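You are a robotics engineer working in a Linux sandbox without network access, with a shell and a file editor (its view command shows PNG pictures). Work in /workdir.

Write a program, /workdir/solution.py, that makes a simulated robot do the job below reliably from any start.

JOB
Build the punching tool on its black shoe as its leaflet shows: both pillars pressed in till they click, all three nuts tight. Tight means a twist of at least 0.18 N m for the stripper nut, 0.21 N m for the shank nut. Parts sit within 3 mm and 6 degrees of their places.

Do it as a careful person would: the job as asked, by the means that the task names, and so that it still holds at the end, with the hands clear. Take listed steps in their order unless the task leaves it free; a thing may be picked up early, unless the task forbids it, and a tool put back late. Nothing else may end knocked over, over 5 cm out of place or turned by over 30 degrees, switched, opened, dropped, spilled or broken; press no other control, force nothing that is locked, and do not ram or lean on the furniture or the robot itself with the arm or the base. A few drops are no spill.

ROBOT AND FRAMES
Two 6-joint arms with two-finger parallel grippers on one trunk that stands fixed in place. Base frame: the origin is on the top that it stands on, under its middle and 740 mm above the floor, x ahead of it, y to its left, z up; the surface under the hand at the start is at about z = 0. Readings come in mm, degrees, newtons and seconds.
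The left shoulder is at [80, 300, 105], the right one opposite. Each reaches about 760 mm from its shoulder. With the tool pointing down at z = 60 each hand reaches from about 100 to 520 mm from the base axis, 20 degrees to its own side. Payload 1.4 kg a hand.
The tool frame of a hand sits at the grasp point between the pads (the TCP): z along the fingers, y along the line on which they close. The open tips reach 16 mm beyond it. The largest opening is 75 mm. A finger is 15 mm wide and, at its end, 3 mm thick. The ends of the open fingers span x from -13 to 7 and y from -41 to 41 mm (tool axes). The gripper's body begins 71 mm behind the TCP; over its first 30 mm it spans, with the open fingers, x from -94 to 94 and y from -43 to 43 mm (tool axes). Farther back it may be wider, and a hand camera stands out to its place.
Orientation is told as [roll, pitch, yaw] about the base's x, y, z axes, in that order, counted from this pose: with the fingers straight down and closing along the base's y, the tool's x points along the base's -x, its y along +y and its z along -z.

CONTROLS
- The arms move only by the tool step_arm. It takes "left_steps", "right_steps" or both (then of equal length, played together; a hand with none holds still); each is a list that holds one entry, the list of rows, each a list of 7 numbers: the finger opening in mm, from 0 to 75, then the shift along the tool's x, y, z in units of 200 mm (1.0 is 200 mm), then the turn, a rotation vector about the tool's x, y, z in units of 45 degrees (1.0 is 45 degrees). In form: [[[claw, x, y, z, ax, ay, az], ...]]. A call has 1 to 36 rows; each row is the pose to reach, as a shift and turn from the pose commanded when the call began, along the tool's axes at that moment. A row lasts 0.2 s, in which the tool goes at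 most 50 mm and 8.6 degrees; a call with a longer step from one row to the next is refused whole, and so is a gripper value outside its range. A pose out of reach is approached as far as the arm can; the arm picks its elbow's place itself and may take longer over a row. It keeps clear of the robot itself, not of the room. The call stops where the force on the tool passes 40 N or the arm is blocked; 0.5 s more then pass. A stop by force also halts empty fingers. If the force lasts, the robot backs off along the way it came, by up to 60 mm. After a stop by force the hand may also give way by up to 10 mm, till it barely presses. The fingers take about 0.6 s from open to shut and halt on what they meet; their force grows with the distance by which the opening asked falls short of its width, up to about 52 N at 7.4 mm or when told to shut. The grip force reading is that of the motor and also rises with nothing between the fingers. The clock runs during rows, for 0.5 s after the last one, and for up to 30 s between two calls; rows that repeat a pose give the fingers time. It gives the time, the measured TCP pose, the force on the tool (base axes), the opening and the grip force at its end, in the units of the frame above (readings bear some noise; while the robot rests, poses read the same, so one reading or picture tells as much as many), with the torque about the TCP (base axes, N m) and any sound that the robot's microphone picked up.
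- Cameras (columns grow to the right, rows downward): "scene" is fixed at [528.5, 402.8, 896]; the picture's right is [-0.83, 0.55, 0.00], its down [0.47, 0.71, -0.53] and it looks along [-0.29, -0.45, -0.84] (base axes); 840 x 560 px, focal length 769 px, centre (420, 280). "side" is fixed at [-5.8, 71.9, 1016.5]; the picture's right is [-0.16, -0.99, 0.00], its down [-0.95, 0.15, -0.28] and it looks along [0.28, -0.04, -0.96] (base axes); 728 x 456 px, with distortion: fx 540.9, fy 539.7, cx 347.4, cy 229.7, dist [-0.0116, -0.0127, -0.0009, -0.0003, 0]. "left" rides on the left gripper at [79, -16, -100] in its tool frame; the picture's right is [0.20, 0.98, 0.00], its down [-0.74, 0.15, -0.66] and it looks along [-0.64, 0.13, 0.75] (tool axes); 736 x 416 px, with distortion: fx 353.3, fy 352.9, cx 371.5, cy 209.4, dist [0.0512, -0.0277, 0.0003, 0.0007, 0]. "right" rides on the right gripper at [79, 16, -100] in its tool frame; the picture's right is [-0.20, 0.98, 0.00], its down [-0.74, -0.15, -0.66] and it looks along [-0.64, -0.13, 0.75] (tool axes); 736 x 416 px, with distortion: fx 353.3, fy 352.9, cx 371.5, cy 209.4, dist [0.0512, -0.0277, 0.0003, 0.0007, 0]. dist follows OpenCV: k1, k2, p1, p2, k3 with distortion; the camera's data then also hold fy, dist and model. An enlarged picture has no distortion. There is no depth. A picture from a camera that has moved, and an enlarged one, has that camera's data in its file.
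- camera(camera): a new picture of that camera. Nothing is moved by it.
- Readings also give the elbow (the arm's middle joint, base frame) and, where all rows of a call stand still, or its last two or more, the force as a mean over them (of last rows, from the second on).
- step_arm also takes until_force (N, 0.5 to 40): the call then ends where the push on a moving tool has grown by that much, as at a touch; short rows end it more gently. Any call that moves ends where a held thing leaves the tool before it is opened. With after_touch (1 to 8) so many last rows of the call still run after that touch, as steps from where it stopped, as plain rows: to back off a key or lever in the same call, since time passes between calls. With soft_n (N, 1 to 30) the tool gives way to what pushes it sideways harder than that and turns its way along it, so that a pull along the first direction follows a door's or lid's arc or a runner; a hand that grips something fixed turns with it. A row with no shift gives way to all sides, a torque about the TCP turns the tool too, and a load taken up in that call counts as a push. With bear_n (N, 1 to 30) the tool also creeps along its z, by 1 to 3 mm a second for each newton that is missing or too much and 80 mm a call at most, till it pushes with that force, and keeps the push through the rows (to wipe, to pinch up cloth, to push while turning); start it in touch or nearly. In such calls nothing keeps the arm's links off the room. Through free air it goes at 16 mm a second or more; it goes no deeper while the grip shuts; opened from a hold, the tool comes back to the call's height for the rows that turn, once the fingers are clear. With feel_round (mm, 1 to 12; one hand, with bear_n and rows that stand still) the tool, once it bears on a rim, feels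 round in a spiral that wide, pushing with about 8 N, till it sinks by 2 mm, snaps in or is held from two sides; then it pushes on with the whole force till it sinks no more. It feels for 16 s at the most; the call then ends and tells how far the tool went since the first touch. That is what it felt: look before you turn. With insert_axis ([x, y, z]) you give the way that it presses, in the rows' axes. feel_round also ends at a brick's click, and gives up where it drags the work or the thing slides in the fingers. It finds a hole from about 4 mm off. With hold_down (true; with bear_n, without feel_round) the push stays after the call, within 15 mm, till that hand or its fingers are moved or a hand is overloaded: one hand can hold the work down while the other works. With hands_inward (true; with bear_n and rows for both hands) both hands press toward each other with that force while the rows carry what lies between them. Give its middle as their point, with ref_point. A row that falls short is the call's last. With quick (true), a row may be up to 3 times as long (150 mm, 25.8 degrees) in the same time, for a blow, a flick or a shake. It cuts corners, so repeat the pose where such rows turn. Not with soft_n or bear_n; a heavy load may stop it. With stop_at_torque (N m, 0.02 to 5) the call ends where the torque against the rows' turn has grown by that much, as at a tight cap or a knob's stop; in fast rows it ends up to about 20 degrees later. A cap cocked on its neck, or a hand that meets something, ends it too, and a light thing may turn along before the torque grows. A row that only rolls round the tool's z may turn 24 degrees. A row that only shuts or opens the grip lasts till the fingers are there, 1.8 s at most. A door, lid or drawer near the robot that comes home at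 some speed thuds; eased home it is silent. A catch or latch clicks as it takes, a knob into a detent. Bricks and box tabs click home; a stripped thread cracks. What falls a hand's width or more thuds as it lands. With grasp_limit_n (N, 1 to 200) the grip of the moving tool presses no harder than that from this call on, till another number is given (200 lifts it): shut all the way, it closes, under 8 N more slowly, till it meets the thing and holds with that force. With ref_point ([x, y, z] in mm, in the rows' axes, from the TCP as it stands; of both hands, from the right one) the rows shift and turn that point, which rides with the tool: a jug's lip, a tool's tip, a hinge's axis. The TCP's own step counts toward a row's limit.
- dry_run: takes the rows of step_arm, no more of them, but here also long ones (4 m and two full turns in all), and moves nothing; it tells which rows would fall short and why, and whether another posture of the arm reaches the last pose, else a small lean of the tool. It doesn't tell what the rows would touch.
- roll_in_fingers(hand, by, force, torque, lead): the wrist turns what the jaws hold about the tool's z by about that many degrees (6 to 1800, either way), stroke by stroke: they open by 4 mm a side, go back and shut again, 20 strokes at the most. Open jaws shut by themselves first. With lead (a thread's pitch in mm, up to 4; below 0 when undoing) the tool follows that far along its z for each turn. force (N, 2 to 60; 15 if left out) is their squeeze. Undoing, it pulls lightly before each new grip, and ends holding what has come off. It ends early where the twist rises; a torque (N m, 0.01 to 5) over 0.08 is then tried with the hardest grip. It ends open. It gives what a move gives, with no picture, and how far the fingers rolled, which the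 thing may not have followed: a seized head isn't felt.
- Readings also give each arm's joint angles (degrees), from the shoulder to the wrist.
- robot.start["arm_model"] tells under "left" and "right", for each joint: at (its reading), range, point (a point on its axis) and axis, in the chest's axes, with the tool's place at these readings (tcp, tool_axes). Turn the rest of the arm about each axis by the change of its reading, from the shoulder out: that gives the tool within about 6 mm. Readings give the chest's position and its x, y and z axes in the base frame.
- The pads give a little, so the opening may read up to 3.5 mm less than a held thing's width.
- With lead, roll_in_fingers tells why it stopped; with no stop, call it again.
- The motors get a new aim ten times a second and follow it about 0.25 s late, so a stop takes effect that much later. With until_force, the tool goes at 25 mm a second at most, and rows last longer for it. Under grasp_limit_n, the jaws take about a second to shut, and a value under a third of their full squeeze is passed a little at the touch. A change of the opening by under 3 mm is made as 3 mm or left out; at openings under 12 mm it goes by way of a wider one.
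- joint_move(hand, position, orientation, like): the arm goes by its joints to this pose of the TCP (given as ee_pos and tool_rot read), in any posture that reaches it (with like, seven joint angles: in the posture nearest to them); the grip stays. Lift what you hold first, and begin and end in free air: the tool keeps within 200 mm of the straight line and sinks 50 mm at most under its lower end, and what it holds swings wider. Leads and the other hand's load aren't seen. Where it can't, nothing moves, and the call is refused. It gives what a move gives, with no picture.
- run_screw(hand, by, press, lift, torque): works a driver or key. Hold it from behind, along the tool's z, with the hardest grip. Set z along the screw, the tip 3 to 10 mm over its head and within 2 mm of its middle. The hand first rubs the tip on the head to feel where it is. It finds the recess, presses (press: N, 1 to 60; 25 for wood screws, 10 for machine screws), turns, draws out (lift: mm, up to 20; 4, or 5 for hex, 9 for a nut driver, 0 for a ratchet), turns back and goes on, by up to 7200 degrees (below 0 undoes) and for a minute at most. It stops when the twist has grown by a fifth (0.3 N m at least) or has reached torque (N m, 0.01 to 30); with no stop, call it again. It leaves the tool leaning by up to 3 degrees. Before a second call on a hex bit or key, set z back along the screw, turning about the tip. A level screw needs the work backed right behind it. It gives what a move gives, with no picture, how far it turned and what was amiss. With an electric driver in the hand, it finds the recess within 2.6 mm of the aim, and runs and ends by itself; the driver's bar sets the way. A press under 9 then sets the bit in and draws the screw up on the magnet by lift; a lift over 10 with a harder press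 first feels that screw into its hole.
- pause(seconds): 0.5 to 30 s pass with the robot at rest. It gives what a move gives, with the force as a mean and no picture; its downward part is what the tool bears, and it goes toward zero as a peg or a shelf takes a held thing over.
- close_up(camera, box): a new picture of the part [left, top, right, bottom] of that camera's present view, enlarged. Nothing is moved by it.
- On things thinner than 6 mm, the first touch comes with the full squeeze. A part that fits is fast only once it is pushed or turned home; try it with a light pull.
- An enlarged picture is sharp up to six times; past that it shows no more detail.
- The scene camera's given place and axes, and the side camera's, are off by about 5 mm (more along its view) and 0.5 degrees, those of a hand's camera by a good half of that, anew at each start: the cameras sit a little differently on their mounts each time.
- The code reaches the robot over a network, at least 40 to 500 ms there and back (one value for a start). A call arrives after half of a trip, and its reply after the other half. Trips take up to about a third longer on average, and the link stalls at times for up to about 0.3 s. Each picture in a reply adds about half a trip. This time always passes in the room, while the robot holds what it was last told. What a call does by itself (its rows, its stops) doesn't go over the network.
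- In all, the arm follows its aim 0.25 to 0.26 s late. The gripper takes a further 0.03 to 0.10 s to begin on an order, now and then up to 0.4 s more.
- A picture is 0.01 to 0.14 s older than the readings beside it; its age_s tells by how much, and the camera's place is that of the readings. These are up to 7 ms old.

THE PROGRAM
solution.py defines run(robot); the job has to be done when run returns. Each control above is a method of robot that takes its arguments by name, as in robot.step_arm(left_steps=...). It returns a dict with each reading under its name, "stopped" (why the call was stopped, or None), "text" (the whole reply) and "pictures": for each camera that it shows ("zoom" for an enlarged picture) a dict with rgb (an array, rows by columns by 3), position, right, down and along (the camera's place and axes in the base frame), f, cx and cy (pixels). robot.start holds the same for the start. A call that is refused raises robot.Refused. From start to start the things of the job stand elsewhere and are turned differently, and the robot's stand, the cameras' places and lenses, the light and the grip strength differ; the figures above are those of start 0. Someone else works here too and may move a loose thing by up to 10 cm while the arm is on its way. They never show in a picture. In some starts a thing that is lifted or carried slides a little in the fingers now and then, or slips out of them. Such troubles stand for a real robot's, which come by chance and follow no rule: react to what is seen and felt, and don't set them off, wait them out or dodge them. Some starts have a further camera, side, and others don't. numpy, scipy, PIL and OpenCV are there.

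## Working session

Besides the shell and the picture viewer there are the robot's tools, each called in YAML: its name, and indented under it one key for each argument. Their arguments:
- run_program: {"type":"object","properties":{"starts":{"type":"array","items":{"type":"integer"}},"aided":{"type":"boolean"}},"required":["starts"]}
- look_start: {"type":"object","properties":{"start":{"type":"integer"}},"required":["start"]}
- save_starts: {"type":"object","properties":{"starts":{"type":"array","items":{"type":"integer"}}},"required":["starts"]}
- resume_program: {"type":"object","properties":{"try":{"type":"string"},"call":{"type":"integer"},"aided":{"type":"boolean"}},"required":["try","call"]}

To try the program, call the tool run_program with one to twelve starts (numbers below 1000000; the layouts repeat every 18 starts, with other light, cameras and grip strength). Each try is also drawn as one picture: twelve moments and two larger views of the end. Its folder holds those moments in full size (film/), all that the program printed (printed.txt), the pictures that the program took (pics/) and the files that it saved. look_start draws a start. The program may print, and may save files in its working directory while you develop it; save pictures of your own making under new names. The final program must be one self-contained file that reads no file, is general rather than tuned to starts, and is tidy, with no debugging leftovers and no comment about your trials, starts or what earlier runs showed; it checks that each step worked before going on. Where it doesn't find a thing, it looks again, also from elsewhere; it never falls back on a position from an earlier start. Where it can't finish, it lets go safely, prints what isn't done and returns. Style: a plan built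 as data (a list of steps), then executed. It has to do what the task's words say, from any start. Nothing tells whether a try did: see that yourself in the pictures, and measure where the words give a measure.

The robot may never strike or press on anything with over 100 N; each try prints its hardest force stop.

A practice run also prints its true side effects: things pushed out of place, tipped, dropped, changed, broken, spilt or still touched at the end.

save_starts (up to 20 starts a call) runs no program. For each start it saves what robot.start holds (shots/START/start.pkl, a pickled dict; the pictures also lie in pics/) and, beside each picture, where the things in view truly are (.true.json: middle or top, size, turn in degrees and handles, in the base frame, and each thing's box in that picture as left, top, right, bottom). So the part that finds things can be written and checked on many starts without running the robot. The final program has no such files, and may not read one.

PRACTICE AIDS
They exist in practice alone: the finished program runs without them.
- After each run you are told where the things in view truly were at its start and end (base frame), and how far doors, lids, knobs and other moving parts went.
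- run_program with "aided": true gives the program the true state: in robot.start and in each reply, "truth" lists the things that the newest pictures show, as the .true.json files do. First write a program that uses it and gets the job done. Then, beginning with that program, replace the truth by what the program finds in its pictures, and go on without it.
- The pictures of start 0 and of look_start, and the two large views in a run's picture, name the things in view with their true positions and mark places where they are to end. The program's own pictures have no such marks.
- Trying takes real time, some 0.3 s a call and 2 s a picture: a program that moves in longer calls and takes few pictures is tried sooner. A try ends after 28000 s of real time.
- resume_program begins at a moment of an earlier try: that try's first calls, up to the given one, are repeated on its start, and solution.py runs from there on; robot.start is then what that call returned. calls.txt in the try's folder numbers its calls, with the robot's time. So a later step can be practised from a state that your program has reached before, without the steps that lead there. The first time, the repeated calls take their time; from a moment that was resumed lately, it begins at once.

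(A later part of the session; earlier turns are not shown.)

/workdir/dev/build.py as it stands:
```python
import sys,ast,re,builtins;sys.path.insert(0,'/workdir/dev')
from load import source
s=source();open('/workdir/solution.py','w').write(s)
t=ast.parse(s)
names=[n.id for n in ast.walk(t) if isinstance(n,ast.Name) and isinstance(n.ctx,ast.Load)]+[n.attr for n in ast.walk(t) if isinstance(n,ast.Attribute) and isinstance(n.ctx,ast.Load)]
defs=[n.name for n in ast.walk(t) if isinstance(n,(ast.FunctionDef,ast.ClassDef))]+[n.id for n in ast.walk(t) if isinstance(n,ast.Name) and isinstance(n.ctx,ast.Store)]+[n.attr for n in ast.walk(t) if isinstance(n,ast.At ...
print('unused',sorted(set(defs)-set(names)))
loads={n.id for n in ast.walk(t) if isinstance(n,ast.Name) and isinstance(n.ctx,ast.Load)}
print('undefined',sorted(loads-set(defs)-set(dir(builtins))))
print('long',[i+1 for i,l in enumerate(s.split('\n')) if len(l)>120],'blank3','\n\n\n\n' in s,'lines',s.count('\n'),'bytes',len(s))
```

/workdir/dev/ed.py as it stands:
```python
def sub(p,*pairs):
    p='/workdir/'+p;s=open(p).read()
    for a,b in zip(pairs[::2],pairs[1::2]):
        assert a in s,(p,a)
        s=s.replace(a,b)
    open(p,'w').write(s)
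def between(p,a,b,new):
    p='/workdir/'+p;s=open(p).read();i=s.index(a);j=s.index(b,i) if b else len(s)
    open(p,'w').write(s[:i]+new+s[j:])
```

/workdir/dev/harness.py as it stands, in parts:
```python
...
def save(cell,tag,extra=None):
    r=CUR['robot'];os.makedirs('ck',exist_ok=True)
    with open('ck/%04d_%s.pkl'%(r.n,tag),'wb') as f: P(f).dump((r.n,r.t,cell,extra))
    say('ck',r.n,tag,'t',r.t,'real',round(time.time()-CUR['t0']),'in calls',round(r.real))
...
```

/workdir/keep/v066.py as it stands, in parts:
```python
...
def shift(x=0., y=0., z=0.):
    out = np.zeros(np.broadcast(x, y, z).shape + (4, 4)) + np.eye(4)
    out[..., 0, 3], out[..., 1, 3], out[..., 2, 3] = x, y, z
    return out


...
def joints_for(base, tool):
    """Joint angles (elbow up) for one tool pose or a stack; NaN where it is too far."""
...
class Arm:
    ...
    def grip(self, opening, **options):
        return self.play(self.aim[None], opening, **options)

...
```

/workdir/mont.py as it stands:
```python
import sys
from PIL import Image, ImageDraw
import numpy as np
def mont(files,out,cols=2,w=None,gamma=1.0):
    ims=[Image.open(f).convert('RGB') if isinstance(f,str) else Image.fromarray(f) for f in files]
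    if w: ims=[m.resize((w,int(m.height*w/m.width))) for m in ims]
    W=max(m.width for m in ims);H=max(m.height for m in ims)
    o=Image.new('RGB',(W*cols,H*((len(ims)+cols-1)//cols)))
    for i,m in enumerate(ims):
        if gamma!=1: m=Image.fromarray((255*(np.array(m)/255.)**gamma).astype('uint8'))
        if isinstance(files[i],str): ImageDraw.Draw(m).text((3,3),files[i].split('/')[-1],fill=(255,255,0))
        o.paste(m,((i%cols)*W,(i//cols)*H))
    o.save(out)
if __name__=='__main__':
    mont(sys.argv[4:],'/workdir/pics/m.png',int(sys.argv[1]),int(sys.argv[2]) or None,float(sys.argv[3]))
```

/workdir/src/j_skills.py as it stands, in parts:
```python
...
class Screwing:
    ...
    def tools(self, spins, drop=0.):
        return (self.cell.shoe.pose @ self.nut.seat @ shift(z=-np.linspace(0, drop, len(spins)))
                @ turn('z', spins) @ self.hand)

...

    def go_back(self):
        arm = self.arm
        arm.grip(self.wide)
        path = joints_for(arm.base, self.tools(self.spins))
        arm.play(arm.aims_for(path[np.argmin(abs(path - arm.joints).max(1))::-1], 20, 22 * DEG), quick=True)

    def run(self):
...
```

```bash
cd /workdir; sed -n 352,450p runs/066_start160/calls.txt | awk '{printf "%s:%s(%.1f) ",$1,substr($4,1,1),$2-p;p=$2}'; echo; cat src/h_grasp.py | head -30; dev/py /workdir/mont.py 2 736 0.7 /workdir/runs/070_start160/hand.png $(ls /workdir/runs/070_start160/film/* | tail -1); grep -n "stop_at_torque" -B1 -A2 runs/057_start144/log.txt | cut -c1-190 | head -44
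```

```text
352:j(489.8) 353:s(7.4) 354:j(0.8) 355:s(1.0) 356:d(0.1) 357:s(1.8) 358:c(0.1) 359:s(1.8) 360:d(0.1) 361:s(1.6) 362:c(0.1) 363:d(0.6) 364:d(0.1) 365:s(1.0) 366:s(1.8) 367:s(3.8) 368:s(1.0) 369:s(3.0) 370:s(1.6) 371:s(5.8) 372:s(1.0) 373:s(3.0) 374:s(1.8) 375:s(5.8) 376:s(1.0) 377:s(3.0) 378:s(1.6) 379:s(5.0) 380:s(1.0) 381:s(3.0) 382:s(1.6) 383:s(4.7) 384:s(1.4) 385:s(3.0) 386:s(2.0) 387:s(4.6) 388:s(1.0) 389:s(3.0) 390:s(1.6) 391:s(5.4) 392:s(1.0) 393:s(3.0) 394:s(1.7) 395:s(5.0) 396:s(1.0) 397:s(3.0) 398:s(2.4) 399:j(0.8) 400:j(0.8) 401:d(0.2) 402:s(1.2) 403:d(0.1) 404:s(1.2) 405:d(0.1) 406:s(1.2) 407:d(0.1) 408:s(0.8) 409:d(0.1) 410:d(0.1) 411:s(6.2) 412:s(1.3) 413:d(0.1) 414:s(6.2) 415:c(0.1) 416:d(0.6) 417:d(0.1) 418:s(1.0) 419:s(1.6) 420:s(4.3) 421:s(1.0) 422:s(3.0) 423:s(2.6) 424:j(0.9) 425:j(0.8) 426:d(0.1) 427:s(1.2) 428:d(0.1) 429:s(1.2) 430:d(0.1) 431:s(1.2) 432:d(0.2) 433:s(0.7) 434:d(0.2) 435:s(6.4) 436:d(0.2) 437:s(3.2) 438:c(0.1) 439:d(0.9) 440:s(1.4) 441:c(0.0) 442:d(0.9) 443:s(4.0) 444:d(0.2) 445:s(2.6) 446:c(0.1) 447:c(1.1) 448:d(1.0) 449:s(1.7) 450:c(0.1) 


# ---------------------------------------------------------------- choosing grasps

APPROACH, HOVER = 50., 15.
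# How the open fingers may come round a part: their opening beyond its width, their offset from its middle,
# and by how much a finger's back may brush a neighbour of a low part.
ENTRIES = [(20, 0, 0), (13, 0, 0), (8, 0, 0), (8, -3, 0), (8, 3, 0), (8, -3, 3.5), (8, 3, 3.5)]


class Grasp:
    """A way to hold a kind of part: at one of its grips or aside from it, leaning about the line of closing."""

    def __init__(self, kind, height, width, depth, tilt, aside=0.):
        self.kind, self.width, self.tilt, self.aside = kind, width, tilt, aside
        self.makeshift = aside or (height, width, depth) in kind.handles
        along, across = (aside, 0) if kind.round else (0, aside)
        tips = 1.5 + depth * abs(np.cos(tilt)) + 6 * abs(np.sin(tilt))  # they must not stick out beyond the part
        height = max(height + along, tips) if np.cos(tilt) > -.01 else min(height + along, kind.size[2] - tips)
        self.hand = shift(x=across, z=height) @ turn('y', tilt) @ TOOL_DOWN @ shift(z=depth - 16)
        self.blind = kind is PUNCH and abs(tilt - 35 * DEG) < 19 * DEG  # its head hides its shaft from the camera


@functools.cache
def grasps_for(kind):
    """All grasps in which the hand touches the part with its pads alone."""
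    tilts = np.arange(-135, 136, 5 if kind is SHANK else 7.5) * DEG
    holds = [(grip, 0) for grip in (*kind.grips, *kind.handles)] + [(kind.grips[0], aside) for aside in kind.asides]
    grasps = [Grasp(kind, *grip, tilt, aside) for (grip, aside), tilt in itertools.product(holds, tilts)]

518-318 step_arm left t 452.1 rows 1 {'grasp_limit_n': 25} [296.8, -53.9, 72.4] [-0.3, 2.7, 63.4] F [2.0, -1.2, 1.1] T [0.01, 0.0, 0.02] w 24.9 24.9  
519:319 step_arm left t 456.1 rows 16 {'stop_at_torque': 0.15, 'quick': True} [295.9, -56.8, 71.0] [2.4, -1.5, -176.5] F [2.5, -6.1, 1.0] T [0.17, 0.06, 0.07] w 24.9 25.1  
520-320 step_arm left t 457.3 rows 1  [296.0, -56.1, 70.7] [2.2, -1.6, -176.5] F [-1.0, -0.1, -0.6] T [-0.03, 0.02, 0.04] w 41.8 0.0  
521-321 step_arm left t 460.5 rows 12 {'quick': True} [296.8, -55.5, 73.6] [-0.6, 2.3, 63.6] F [3.1, -3.5, 1.0] T [-0.02, 0.05, -0.03] w 41.8 0.2  
522-322 step_arm left t 462.3 rows 1 {'grasp_limit_n': 25} [295.6, -54.5, 75.0] [-0.6, 2.4, 63.7] F [0.5, -0.2, 1.4] T [0.05, 0.05, 0.01] w 24.8 24.6  
523:323 step_arm left t 466.8 rows 16 {'stop_at_torque': 0.15, 'quick': True} [296.1, -56.8, 73.0] [2.5, -1.7, -176.1] F [-0.5, -3.3, 1.8] T [-0.11, -0.08, 0.07] w 24.8 24.2  
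524-324 step_arm left t 468.0 rows 1  [297.0, -55.9, 72.8] [2.4, -1.7, -176.0] F [0.1, -1.3, 0.3] T [-0.01, 0.05, 0.02] w 41.8 0.0  
525-325 step_arm left t 471.3 rows 12 {'quick': True} [297.1, -54.6, 71.7] [-0.6, 2.6, 63.6] F [-2.7, 4.4, -1.1] T [-0.01, -0.04, -0.02] w 41.8 0.1  
526-326 step_arm left t 473.1 rows 1 {'grasp_limit_n': 25} [296.0, -54.1, 73.8] [-0.4, 2.6, 63.6] F [0.1, -1.3, 0.0] T [-0.06, -0.05, 0.03] w 24.8 25.3  
527:327 step_arm left t 477.5 rows 16 {'stop_at_torque': 0.15, 'quick': True} [296.0, -56.6, 71.7] [2.3, -1.7, -176.4] F [-0.3, -1.1, 1.3] T [-0.17, 0.02, 0.06] w 24.8 24.8  
528-328 step_arm left t 478.7 rows 1  [296.4, -57.0, 70.8] [2.7, -1.5, -176.3] F [-0.1, -2.0, 0.6] T [-0.01, 0.0, 0.05] w 41.7 0.1  
529-329 step_arm left t 482.1 rows 12 {'quick': True} [297.6, -55.2, 72.4] [-0.4, 2.6, 63.7] F [2.8, -3.2, 1.2] T [0.0, 0.06, -0.01] w 41.7 0.1  
530-330 step_arm left t 483.7 rows 1 {'grasp_limit_n': 25} [295.8, -54.4, 72.6] [-0.4, 2.7, 63.6] F [0.2, -1.9, 0.2] T [-0.05, 0.04, 0.01] w 24.8 25.2  
531:331 step_arm left t 488.5 rows 16 {'stop_at_torque': 0.15, 'quick': True} [295.8, -56.9, 70.4] [2.4, -1.6, -176.2] F [0.6, -2.6, 1.6] T [-0.1, -0.05, 0.07] w 24.6 24.6  
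532-332 step_arm left t 489.6 rows 1  [296.5, -57.0, 70.5] [2.7, -1.5, -176.2] F [0.3, -0.8, 0.6] T [0.01, 0.01, 0.0] w 41.6 0.1  
533-333 step_arm left t 492.9 rows 12 {'quick': True} [297.6, -55.4, 70.6] [-0.5, 2.4, 63.5] F [4.9, -3.9, 1.9] T [0.02, 0.03, -0.04] w 41.6 0.0  
534-334 step_arm left t 494.5 rows 1 {'grasp_limit_n': 25} [296.7, -53.8, 69.3] [-0.1, 2.5, 63.7] F [-3.4, 4.2, 0.0] T [-0.05, 0.05, 0.02] w 24.6 24.5  
535:335 step_arm left t 498.9 rows 16 {'stop_at_torque': 0.15, 'quick': True} [296.5, -56.9, 67.9] [2.2, -1.5, -176.5] F [1.2, -4.7, 1.5] T [0.05, -0.09, 0.07] w 24.5 24.9  
536-336 step_arm left t 500.0 rows 1  [297.4, -56.5, 69.0] [2.5, -1.2, -176.5] F [1.6, -2.0, -0.1] T [0.03, 0.03, -0.01] w 41.5 0.0  
537-337 step_arm left t 503.2 rows 12 {'quick': True} [297.2, -55.4, 70.4] [-0.7, 2.4, 63.4] F [3.0, -4.3, 0.3] T [0.01, 0.07, -0.02] w 41.5 0.1  
538-338 step_arm left t 505.0 rows 1 {'grasp_limit_n': 25} [295.9, -54.2, 69.9] [-0.2, 2.3, 63.4] F [-0.6, 0.8, 0.0] T [0.1, -0.03, 0.01] w 24.5 25.2  
539:339 step_arm left t 509.0 rows 16 {'stop_at_torque': 0.15, 'quick': True} [296.2, -56.7, 68.4] [2.1, -1.8, -176.5] F [-1.5, 1.8, 1.0] T [-0.19, -0.04, 0.12] w 24.5 25.2  
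540-340 step_arm left t 510.2 rows 1  [296.5, -57.0, 68.6] [2.2, -1.6, -176.5] F [0.3, -2.3, 1.5] T [-0.01, 0.03, 0.02] w 41.5 0.1  
541-341 step_arm left t 513.4 rows 12 {'quick': True} [297.4, -56.1, 69.9] [-0.5, 2.5, 63.7] F [5.5, -4.1, 1.8] T [0.04, -0.03, -0.06] w 41.5 0.0  
542-342 step_arm left t 515.1 rows 1 {'grasp_limit_n': 25} [295.9, -54.3, 71.1] [-0.3, 2.5, 63.4] F [2.8, -2.2, 0.6] T [-0.05, -0.06, 0.0] w 24.5 25.6  
543:343 step_arm left t 519.5 rows 16 {'stop_at_torque': 0.15, 'quick': True} [295.7, -56.8, 69.3] [2.6, -1.3, -176.2] F [0.2, -3.6, 1.6] T [0.09, 0.13, 0.03] w 24.4 25.0  
544-344 step_arm left t 520.7 rows 1  [296.2, -56.3, 68.9] [2.6, -1.4, -176.4] F [-1.0, 0.4, 0.1] T [-0.01, 0.02, 0.07] w 41.4 0.0  
545-345 step_arm left t 523.9 rows 12 {'quick': True} [297.5, -55.3, 69.3] [-0.5, 2.5, 63.7] F [-2.0, 4.3, -0.9] T [-0.01, -0.04, -0.03] w 41.4 0.1  
546-346 step_arm left t 525.6 rows 1 {'grasp_limit_n': 25} [295.8, -54.8, 69.6] [-0.4, 2.5, 63.7] F [0.9, -0.9, -0.6] T [0.02, 0.09, -0.01] w 24.4 24.9  
547:347 step_arm left t 530.0 rows 16 {'stop_at_torque': 0.15, 'quick': True} [296.2, -56.9, 67.5] [2.1, -1.4, -176.1] F [-0.5, 0.3, 0.3] T [-0.27, -0.05, 0.08] w 24.4 25.5  
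548-348 step_arm left t 531.2 rows 1  [296.1, -56.9, 67.6] [2.2, -1.4, -176.1] F [0.8, -1.1, 0.2] T [0.0, 0.02, 0.0] w 41.4 0.1  
549-349 step_arm left t 534.4 rows 12 {'quick': True} [297.4, -55.2, 68.9] [-0.7, 2.7, 63.4] F [3.8, -3.7, 1.1] T [0.04, 0.04, -0.04] w 41.4 0.0  
550-350 step_arm left t 536.2 rows 1 {'grasp_limit_n': 25} [296.0, -54.3, 68.2] [-0.3, 2.4, 63.3] F [-1.0, 1.2, -0.2] T [-0.04, 0.06, 0.02] w 24.4 25.2  
551:351 step_arm left t 541.0 rows 16 {'stop_at_torque': 0.15, 'quick': True} [294.9, -57.0, 66.4] [2.3, -1.6, -175.7] F [0.4, 1.1, -0.5] T [-0.03, -0.09, 0.01] w 24.4 24.8 stopped in row 16
552-352 step_arm left t 542.1 rows 1  [295.1, -57.0, 66.5] [2.3, -1.6, -175.7] F [0.2, -0.1, -0.3] T [0.0, 0.02, 0.01] w 41.4 0.1  
553-353 step_arm left t 545.3 rows 12 {'quick': True} [297.3, -55.7, 68.4] [-0.7, 2.5, 63.5] F [4.0, -4.2, 1.7] T [0.0, 0.06, -0.03] w 41.4 0.1  
--
618-401 step_arm right t 606.1 rows 1 {'grasp_limit_n': 25} [359.9, -55.4, 66.4] [0.7, -1.6, 158.3] F [0.3, -0.3, 0.4] T [-0.07, 0.05, -0.01] w 25.0 25.9  
619:402 step_arm right t 610.5 rows 16 {'stop_at_torque': 0.15, 'quick': True} [360.8, -50.5, 67.7] [-2.0, 1.0, -81.3] F [5.3, 2.7, 1.4] T [-0.12, 0.05, 0.09] w 25.0 25.6  
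620-403 step_arm right t 611.6 rows 1  [360.7, -50.7, 67.4] [-1.9, 1.1, -81.7] F [2.0, 1.6, -0.4] T [-0.02, 0.02, 0.03] w 42.0 0.1  
621-404 step_arm right t 614.9 rows 12 {'quick': True} [360.4, -55.8, 66.7] [0.7, -1.9, 157.9] F [3.0, 4.0, 0.7] T [-0.07, 0.04, -0.07] w 42.0 0.1  
622-405 step_arm right t 616.7 rows 1 {'grasp_limit_n': 25} [360.3, -56.2, 66.2] [0.5, -1.9, 158.0] F [-1.9, 0.0, 0.3] T [-0.02, 0.01, -0.02] w 25.0 25.5  
623:406 step_arm right t 621.5 rows 16 {'stop_at_torque': 0.15, 'quick': True} [360.7, -50.6, 67.7] [-1.8, 1.0, -81.8] F [4.4, 2.8, 1.6] T [-0.08, 0.15, 0.08] w 24.9 25.3  
624-407 step_arm right t 622.7 rows 1  [360.8, -51.3, 67.2] [-2.0, 0.9, -81.8] F [0.0, 0.0, -0.4] T [-0.01, -0.02, 0.0] w 41.9 0.0  
```

View /workdir/pics/m.png

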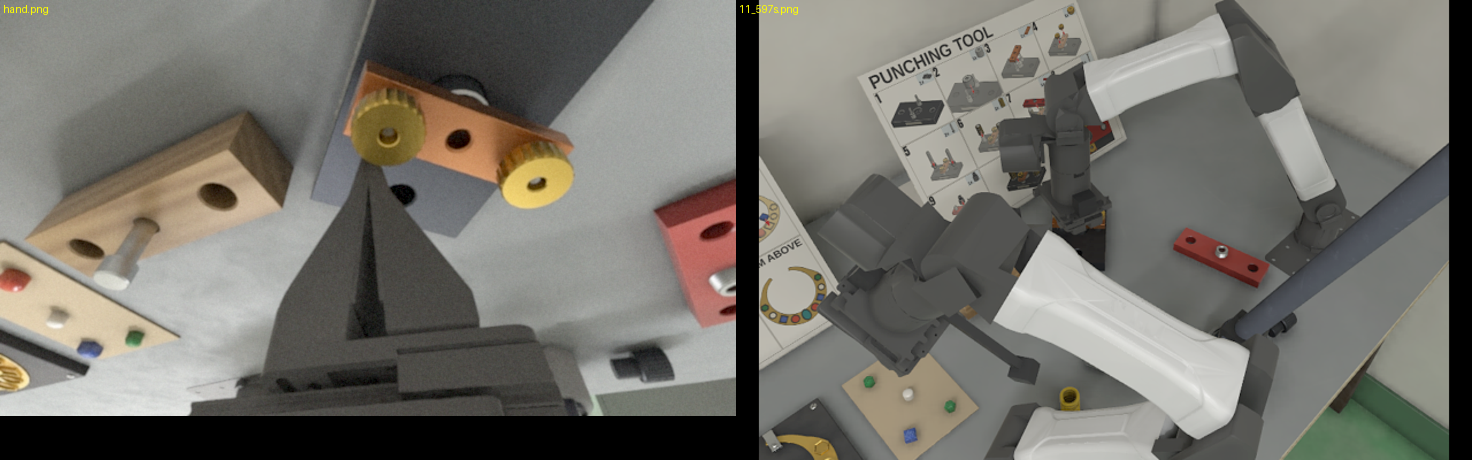

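```bash
cd /workdir; cat > solution.py <<'E'
from PIL import Image
def run(robot):
    r=robot.start;h='right'
    print(h,r['time_s'],r[h+'_ee_pos'],r[h+'_tool_rot'],'w',r[h+'_width'],'f',r[h+'_grip_force'],r[h+'_force'],r[h+'_ft_torque'],r[h+'_joint angles'],r['stopped'],[l for l in r['text'].split('\n') if not l.startswith(('time_s','left_','right_','chest'))])
    Image.fromarray(robot.camera(camera=h)['pictures'][h]['rgb']).save('hand.png')
E
```

```text
(no output)
```

resume_program:
  try: "066_start160"
  call: 418

```text
start 160: the program ran to its end; ended at 617 s after 1 calls; force stops 0; side effects: none; picture: runs/072_start160/film.png
truly, at the start (base frame, mm): die shoe middle [340.0, -19.0, 28.0], turned 134.0 degrees; die spring middle [394.0, 294.0, 22.0], turned -177.0 degrees; die spring middle [114.0, 207.0, 22.0], turned 88.0 degrees; round die middle [276.0, 136.0, 11.0], turned 115.0 degrees; stripper bar middle [205.0, -46.0, 5.0], turned -34.0 degrees; punch plate middle [141.0, -147.0, 13.0], turned 13.0 degrees; round punch middle [350.0, 145.0, 37.0], turned -90.0 degrees; guide pillar middle [164.0, 79.0, 11.0], turned 93.0 degrees; stripper nut middle [417.0, -185.0, 7.0], turned -41.0 degrees; guide pillar middle [112.0, 123.0, 11.0], turned 21.0 degrees; stripper nut middle [306.0, -206.0, 7.0], turned 143.0 degrees; shank nut middle [-4.0, -101.0, 15.0], turned -93.0 degrees; round stone middle [334.0, 322.0, 10.0], turned -90.0 degrees; hexagon stone middle [336.0, 378.0, 9.0], turned -76.0 degrees; small round stone middle [282.0, 350.0, 9.0], turned -90.0 degrees; hexagon stone middle [228.0, 320.0, 9.0], turned -50.0 degrees
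truly, at the end (base frame, mm): die shoe middle [340.0, -19.0, 28.0], turned 134.0 degrees; die spring middle [394.0, 294.0, 22.0], turned -177.0 degrees; die spring middle [114.0, 207.0, 22.0], turned 88.0 degrees; round die middle [339.0, -19.0, 21.0], turned 83.0 degrees; stripper bar middle [339.0, -19.0, 39.0], turned -46.0 degrees; punch plate middle [141.0, -147.0, 13.0], turned 13.0 degrees; round punch middle [350.0, 145.0, 37.0], turned -90.0 degrees; guide pillar middle [164.0, 79.0, 11.0], turned 93.0 degrees; stripper nut middle [361.0, 2.0, 52.0], turned -148.0 degrees; guide pillar middle [112.0, 123.0, 11.0], turned 21.0 degrees; stripper nut middle [318.0, -40.0, 51.0], turned 121.0 degrees; shank nut middle [-4.0, -101.0, 15.0], turned -93.0 degrees; punching tool leaflet middle [559.0, -50.0, 133.0], turned -90.0 degrees; square stone middle [230.0, 380.0, 9.0], turned -70.0 degrees; hexagon stone middle [228.0, 320.0, 9.0], turned -50.0 degrees; small round stone middle [282.0, 350.0, 9.0], turned -90.0 degrees
right 617.2 [361.6, 5.7, 62.3] [-1.6, -0.9, 164.9] w 41.8 f 0.0 [2.8, 3.0, 0.8] [-0.06, 0.09, -0.02] [50.1, 30.6, 0.0, 79.7, 68.6, 88.5, -114.8] None ["right joints allow a turn about the tool's z of: [240.0, 0.0]"]
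```

resume_program:
  try: "066_start160"
  call: 420

```text
start 160: the program ran to its end; ended at 623 s after 1 calls; force stops 0; side effects: punch nut1 is still touched; picture: runs/073_start160/film.png
truly, at the start (base frame, mm): die shoe middle [340.0, -19.0, 28.0], turned 134.0 degrees; die spring middle [394.0, 294.0, 22.0], turned -177.0 degrees; die spring middle [114.0, 207.0, 22.0], turned 88.0 degrees; round die middle [276.0, 136.0, 11.0], turned 115.0 degrees; stripper bar middle [205.0, -46.0, 5.0], turned -34.0 degrees; punch plate middle [141.0, -147.0, 13.0], turned 13.0 degrees; round punch middle [350.0, 145.0, 37.0], turned -90.0 degrees; guide pillar middle [164.0, 79.0, 11.0], turned 93.0 degrees; stripper nut middle [417.0, -185.0, 7.0], turned -41.0 degrees; guide pillar middle [112.0, 123.0, 11.0], turned 21.0 degrees; stripper nut middle [306.0, -206.0, 7.0], turned 143.0 degrees; shank nut middle [-4.0, -101.0, 15.0], turned -93.0 degrees; round stone middle [334.0, 322.0, 10.0], turned -90.0 degrees; hexagon stone middle [336.0, 378.0, 9.0], turned -76.0 degrees; small round stone middle [282.0, 350.0, 9.0], turned -90.0 degrees; hexagon stone middle [228.0, 320.0, 9.0], turned -50.0 degrees
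truly, at the end (base frame, mm): die shoe middle [340.0, -19.0, 28.0], turned 134.0 degrees; die spring middle [394.0, 294.0, 22.0], turned -177.0 degrees; die spring middle [114.0, 207.0, 22.0], turned 88.0 degrees; round die middle [339.0, -19.0, 21.0], turned 83.0 degrees; stripper bar middle [339.0, -19.0, 39.0], turned -46.0 degrees; punch plate middle [141.0, -147.0, 13.0], turned 13.0 degrees; round punch middle [350.0, 145.0, 37.0], turned -90.0 degrees; guide pillar middle [164.0, 79.0, 11.0], turned 93.0 degrees; stripper nut middle [361.0, 2.0, 51.0], turned -16.0 degrees; guide pillar middle [112.0, 123.0, 11.0], turned 21.0 degrees; stripper nut middle [318.0, -40.0, 51.0], turned 121.0 degrees; shank nut middle [-4.0, -101.0, 15.0], turned -93.0 degrees; punching tool leaflet middle [559.0, -50.0, 133.0], turned -90.0 degrees; square stone middle [230.0, 380.0, 9.0], turned -70.0 degrees; hexagon stone middle [228.0, 320.0, 9.0], turned -50.0 degrees; small round stone middle [282.0, 350.0, 9.0], turned -90.0 degrees
right 623.1 [358.9, 4.9, 62.1] [0.1, 1.7, -74.2] w 24.4 f 24.9 [1.7, 0.4, 0.0] [0.03, -0.05, 0.05] [39.6, 30.4, 0.0, 80.6, 68.3, 88.5, 113.8] None ["right joints allow a turn about the tool's z of: [0.0, -240.0]"]
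```

resume_program:
  try: "066_start160"
  call: 422

```text
start 160: the program ran to its end; ended at 627 s after 1 calls; force stops 0; side effects: punch stripper is still touched; picture: runs/074_start160/film.png
truly, at the start (base frame, mm): die shoe middle [340.0, -19.0, 28.0], turned 134.0 degrees; die spring middle [394.0, 294.0, 22.0], turned -177.0 degrees; die spring middle [114.0, 207.0, 22.0], turned 88.0 degrees; round die middle [276.0, 136.0, 11.0], turned 115.0 degrees; stripper bar middle [205.0, -46.0, 5.0], turned -34.0 degrees; punch plate middle [141.0, -147.0, 13.0], turned 13.0 degrees; round punch middle [350.0, 145.0, 37.0], turned -90.0 degrees; guide pillar middle [164.0, 79.0, 11.0], turned 93.0 degrees; stripper nut middle [417.0, -185.0, 7.0], turned -41.0 degrees; guide pillar middle [112.0, 123.0, 11.0], turned 21.0 degrees; stripper nut middle [306.0, -206.0, 7.0], turned 143.0 degrees; shank nut middle [-4.0, -101.0, 15.0], turned -93.0 degrees; round stone middle [334.0, 322.0, 10.0], turned -90.0 degrees; hexagon stone middle [336.0, 378.0, 9.0], turned -76.0 degrees; small round stone middle [282.0, 350.0, 9.0], turned -90.0 degrees; hexagon stone middle [228.0, 320.0, 9.0], turned -50.0 degrees
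truly, at the end (base frame, mm): die shoe middle [340.0, -19.0, 28.0], turned 134.0 degrees; die spring middle [394.0, 294.0, 22.0], turned -177.0 degrees; die spring middle [114.0, 207.0, 22.0], turned 88.0 degrees; round die middle [339.0, -19.0, 21.0], turned 83.0 degrees; stripper bar middle [339.0, -19.0, 39.0], turned -46.0 degrees; punch plate middle [141.0, -147.0, 13.0], turned 13.0 degrees; round punch middle [350.0, 145.0, 37.0], turned -90.0 degrees; guide pillar middle [164.0, 79.0, 11.0], turned 93.0 degrees; stripper nut middle [361.0, 2.0, 51.0], turned -16.0 degrees; guide pillar middle [112.0, 123.0, 11.0], turned 21.0 degrees; stripper nut middle [318.0, -40.0, 51.0], turned 121.0 degrees; shank nut middle [-4.0, -101.0, 15.0], turned -93.0 degrees; square stone middle [230.0, 380.0, 9.0], turned -70.0 degrees; hexagon stone middle [228.0, 320.0, 9.0], turned -50.0 degrees; punching tool leaflet middle [559.0, -50.0, 133.0], turned -90.0 degrees; small round stone middle [282.0, 350.0, 9.0], turned -90.0 degrees
right 627.1 [339.7, 23.7, 59.2] [-3.7, -5.9, 166.3] w 41.2 f 0.0 [-4.7, 2.7, -0.4] [0.06, 0.08, -0.18] [51.8, 30.7, 0.0, 79.7, 68.7, 83.0, -114.2] None ["right joints allow a turn about the tool's z of: [240.0, 0.0]"]
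```

```bash
cd /workdir; cat > /tmp/e.py <<'E'
from ed import *
sub('src/j_skills.py','''    def go_back(self):
        arm = self.arm
        arm.grip(self.wide)
        path = joints_for(arm.base, self.tools(self.spins))
''','''    def go_back(self):
        """Lets go and turns back, a little higher, so that the fingertips don't catch on what is under the nut."""
        arm = self.arm
        arm.grip(self.wide)
        path = joints_for(arm.base, shift(z=np.arange(len(self.spins)).clip(0, 4)) @ self.tools(self.spins))
''')
E
dev/py /tmp/e.py; dev/py /workdir/dev/build.py; cp solution.py keep/v075.py; rm -rf keep/src075; cp -r src keep/src075; df -h /workdir | tail -1; diff keep/v066.py solution.py | grep -c '^[<>]'
```

```text
unused ['_']
undefined ['trouble']
long [] blank3 False lines 2458 bytes 123888
/dev/vda        252G   12G   71G  14% /
102
```

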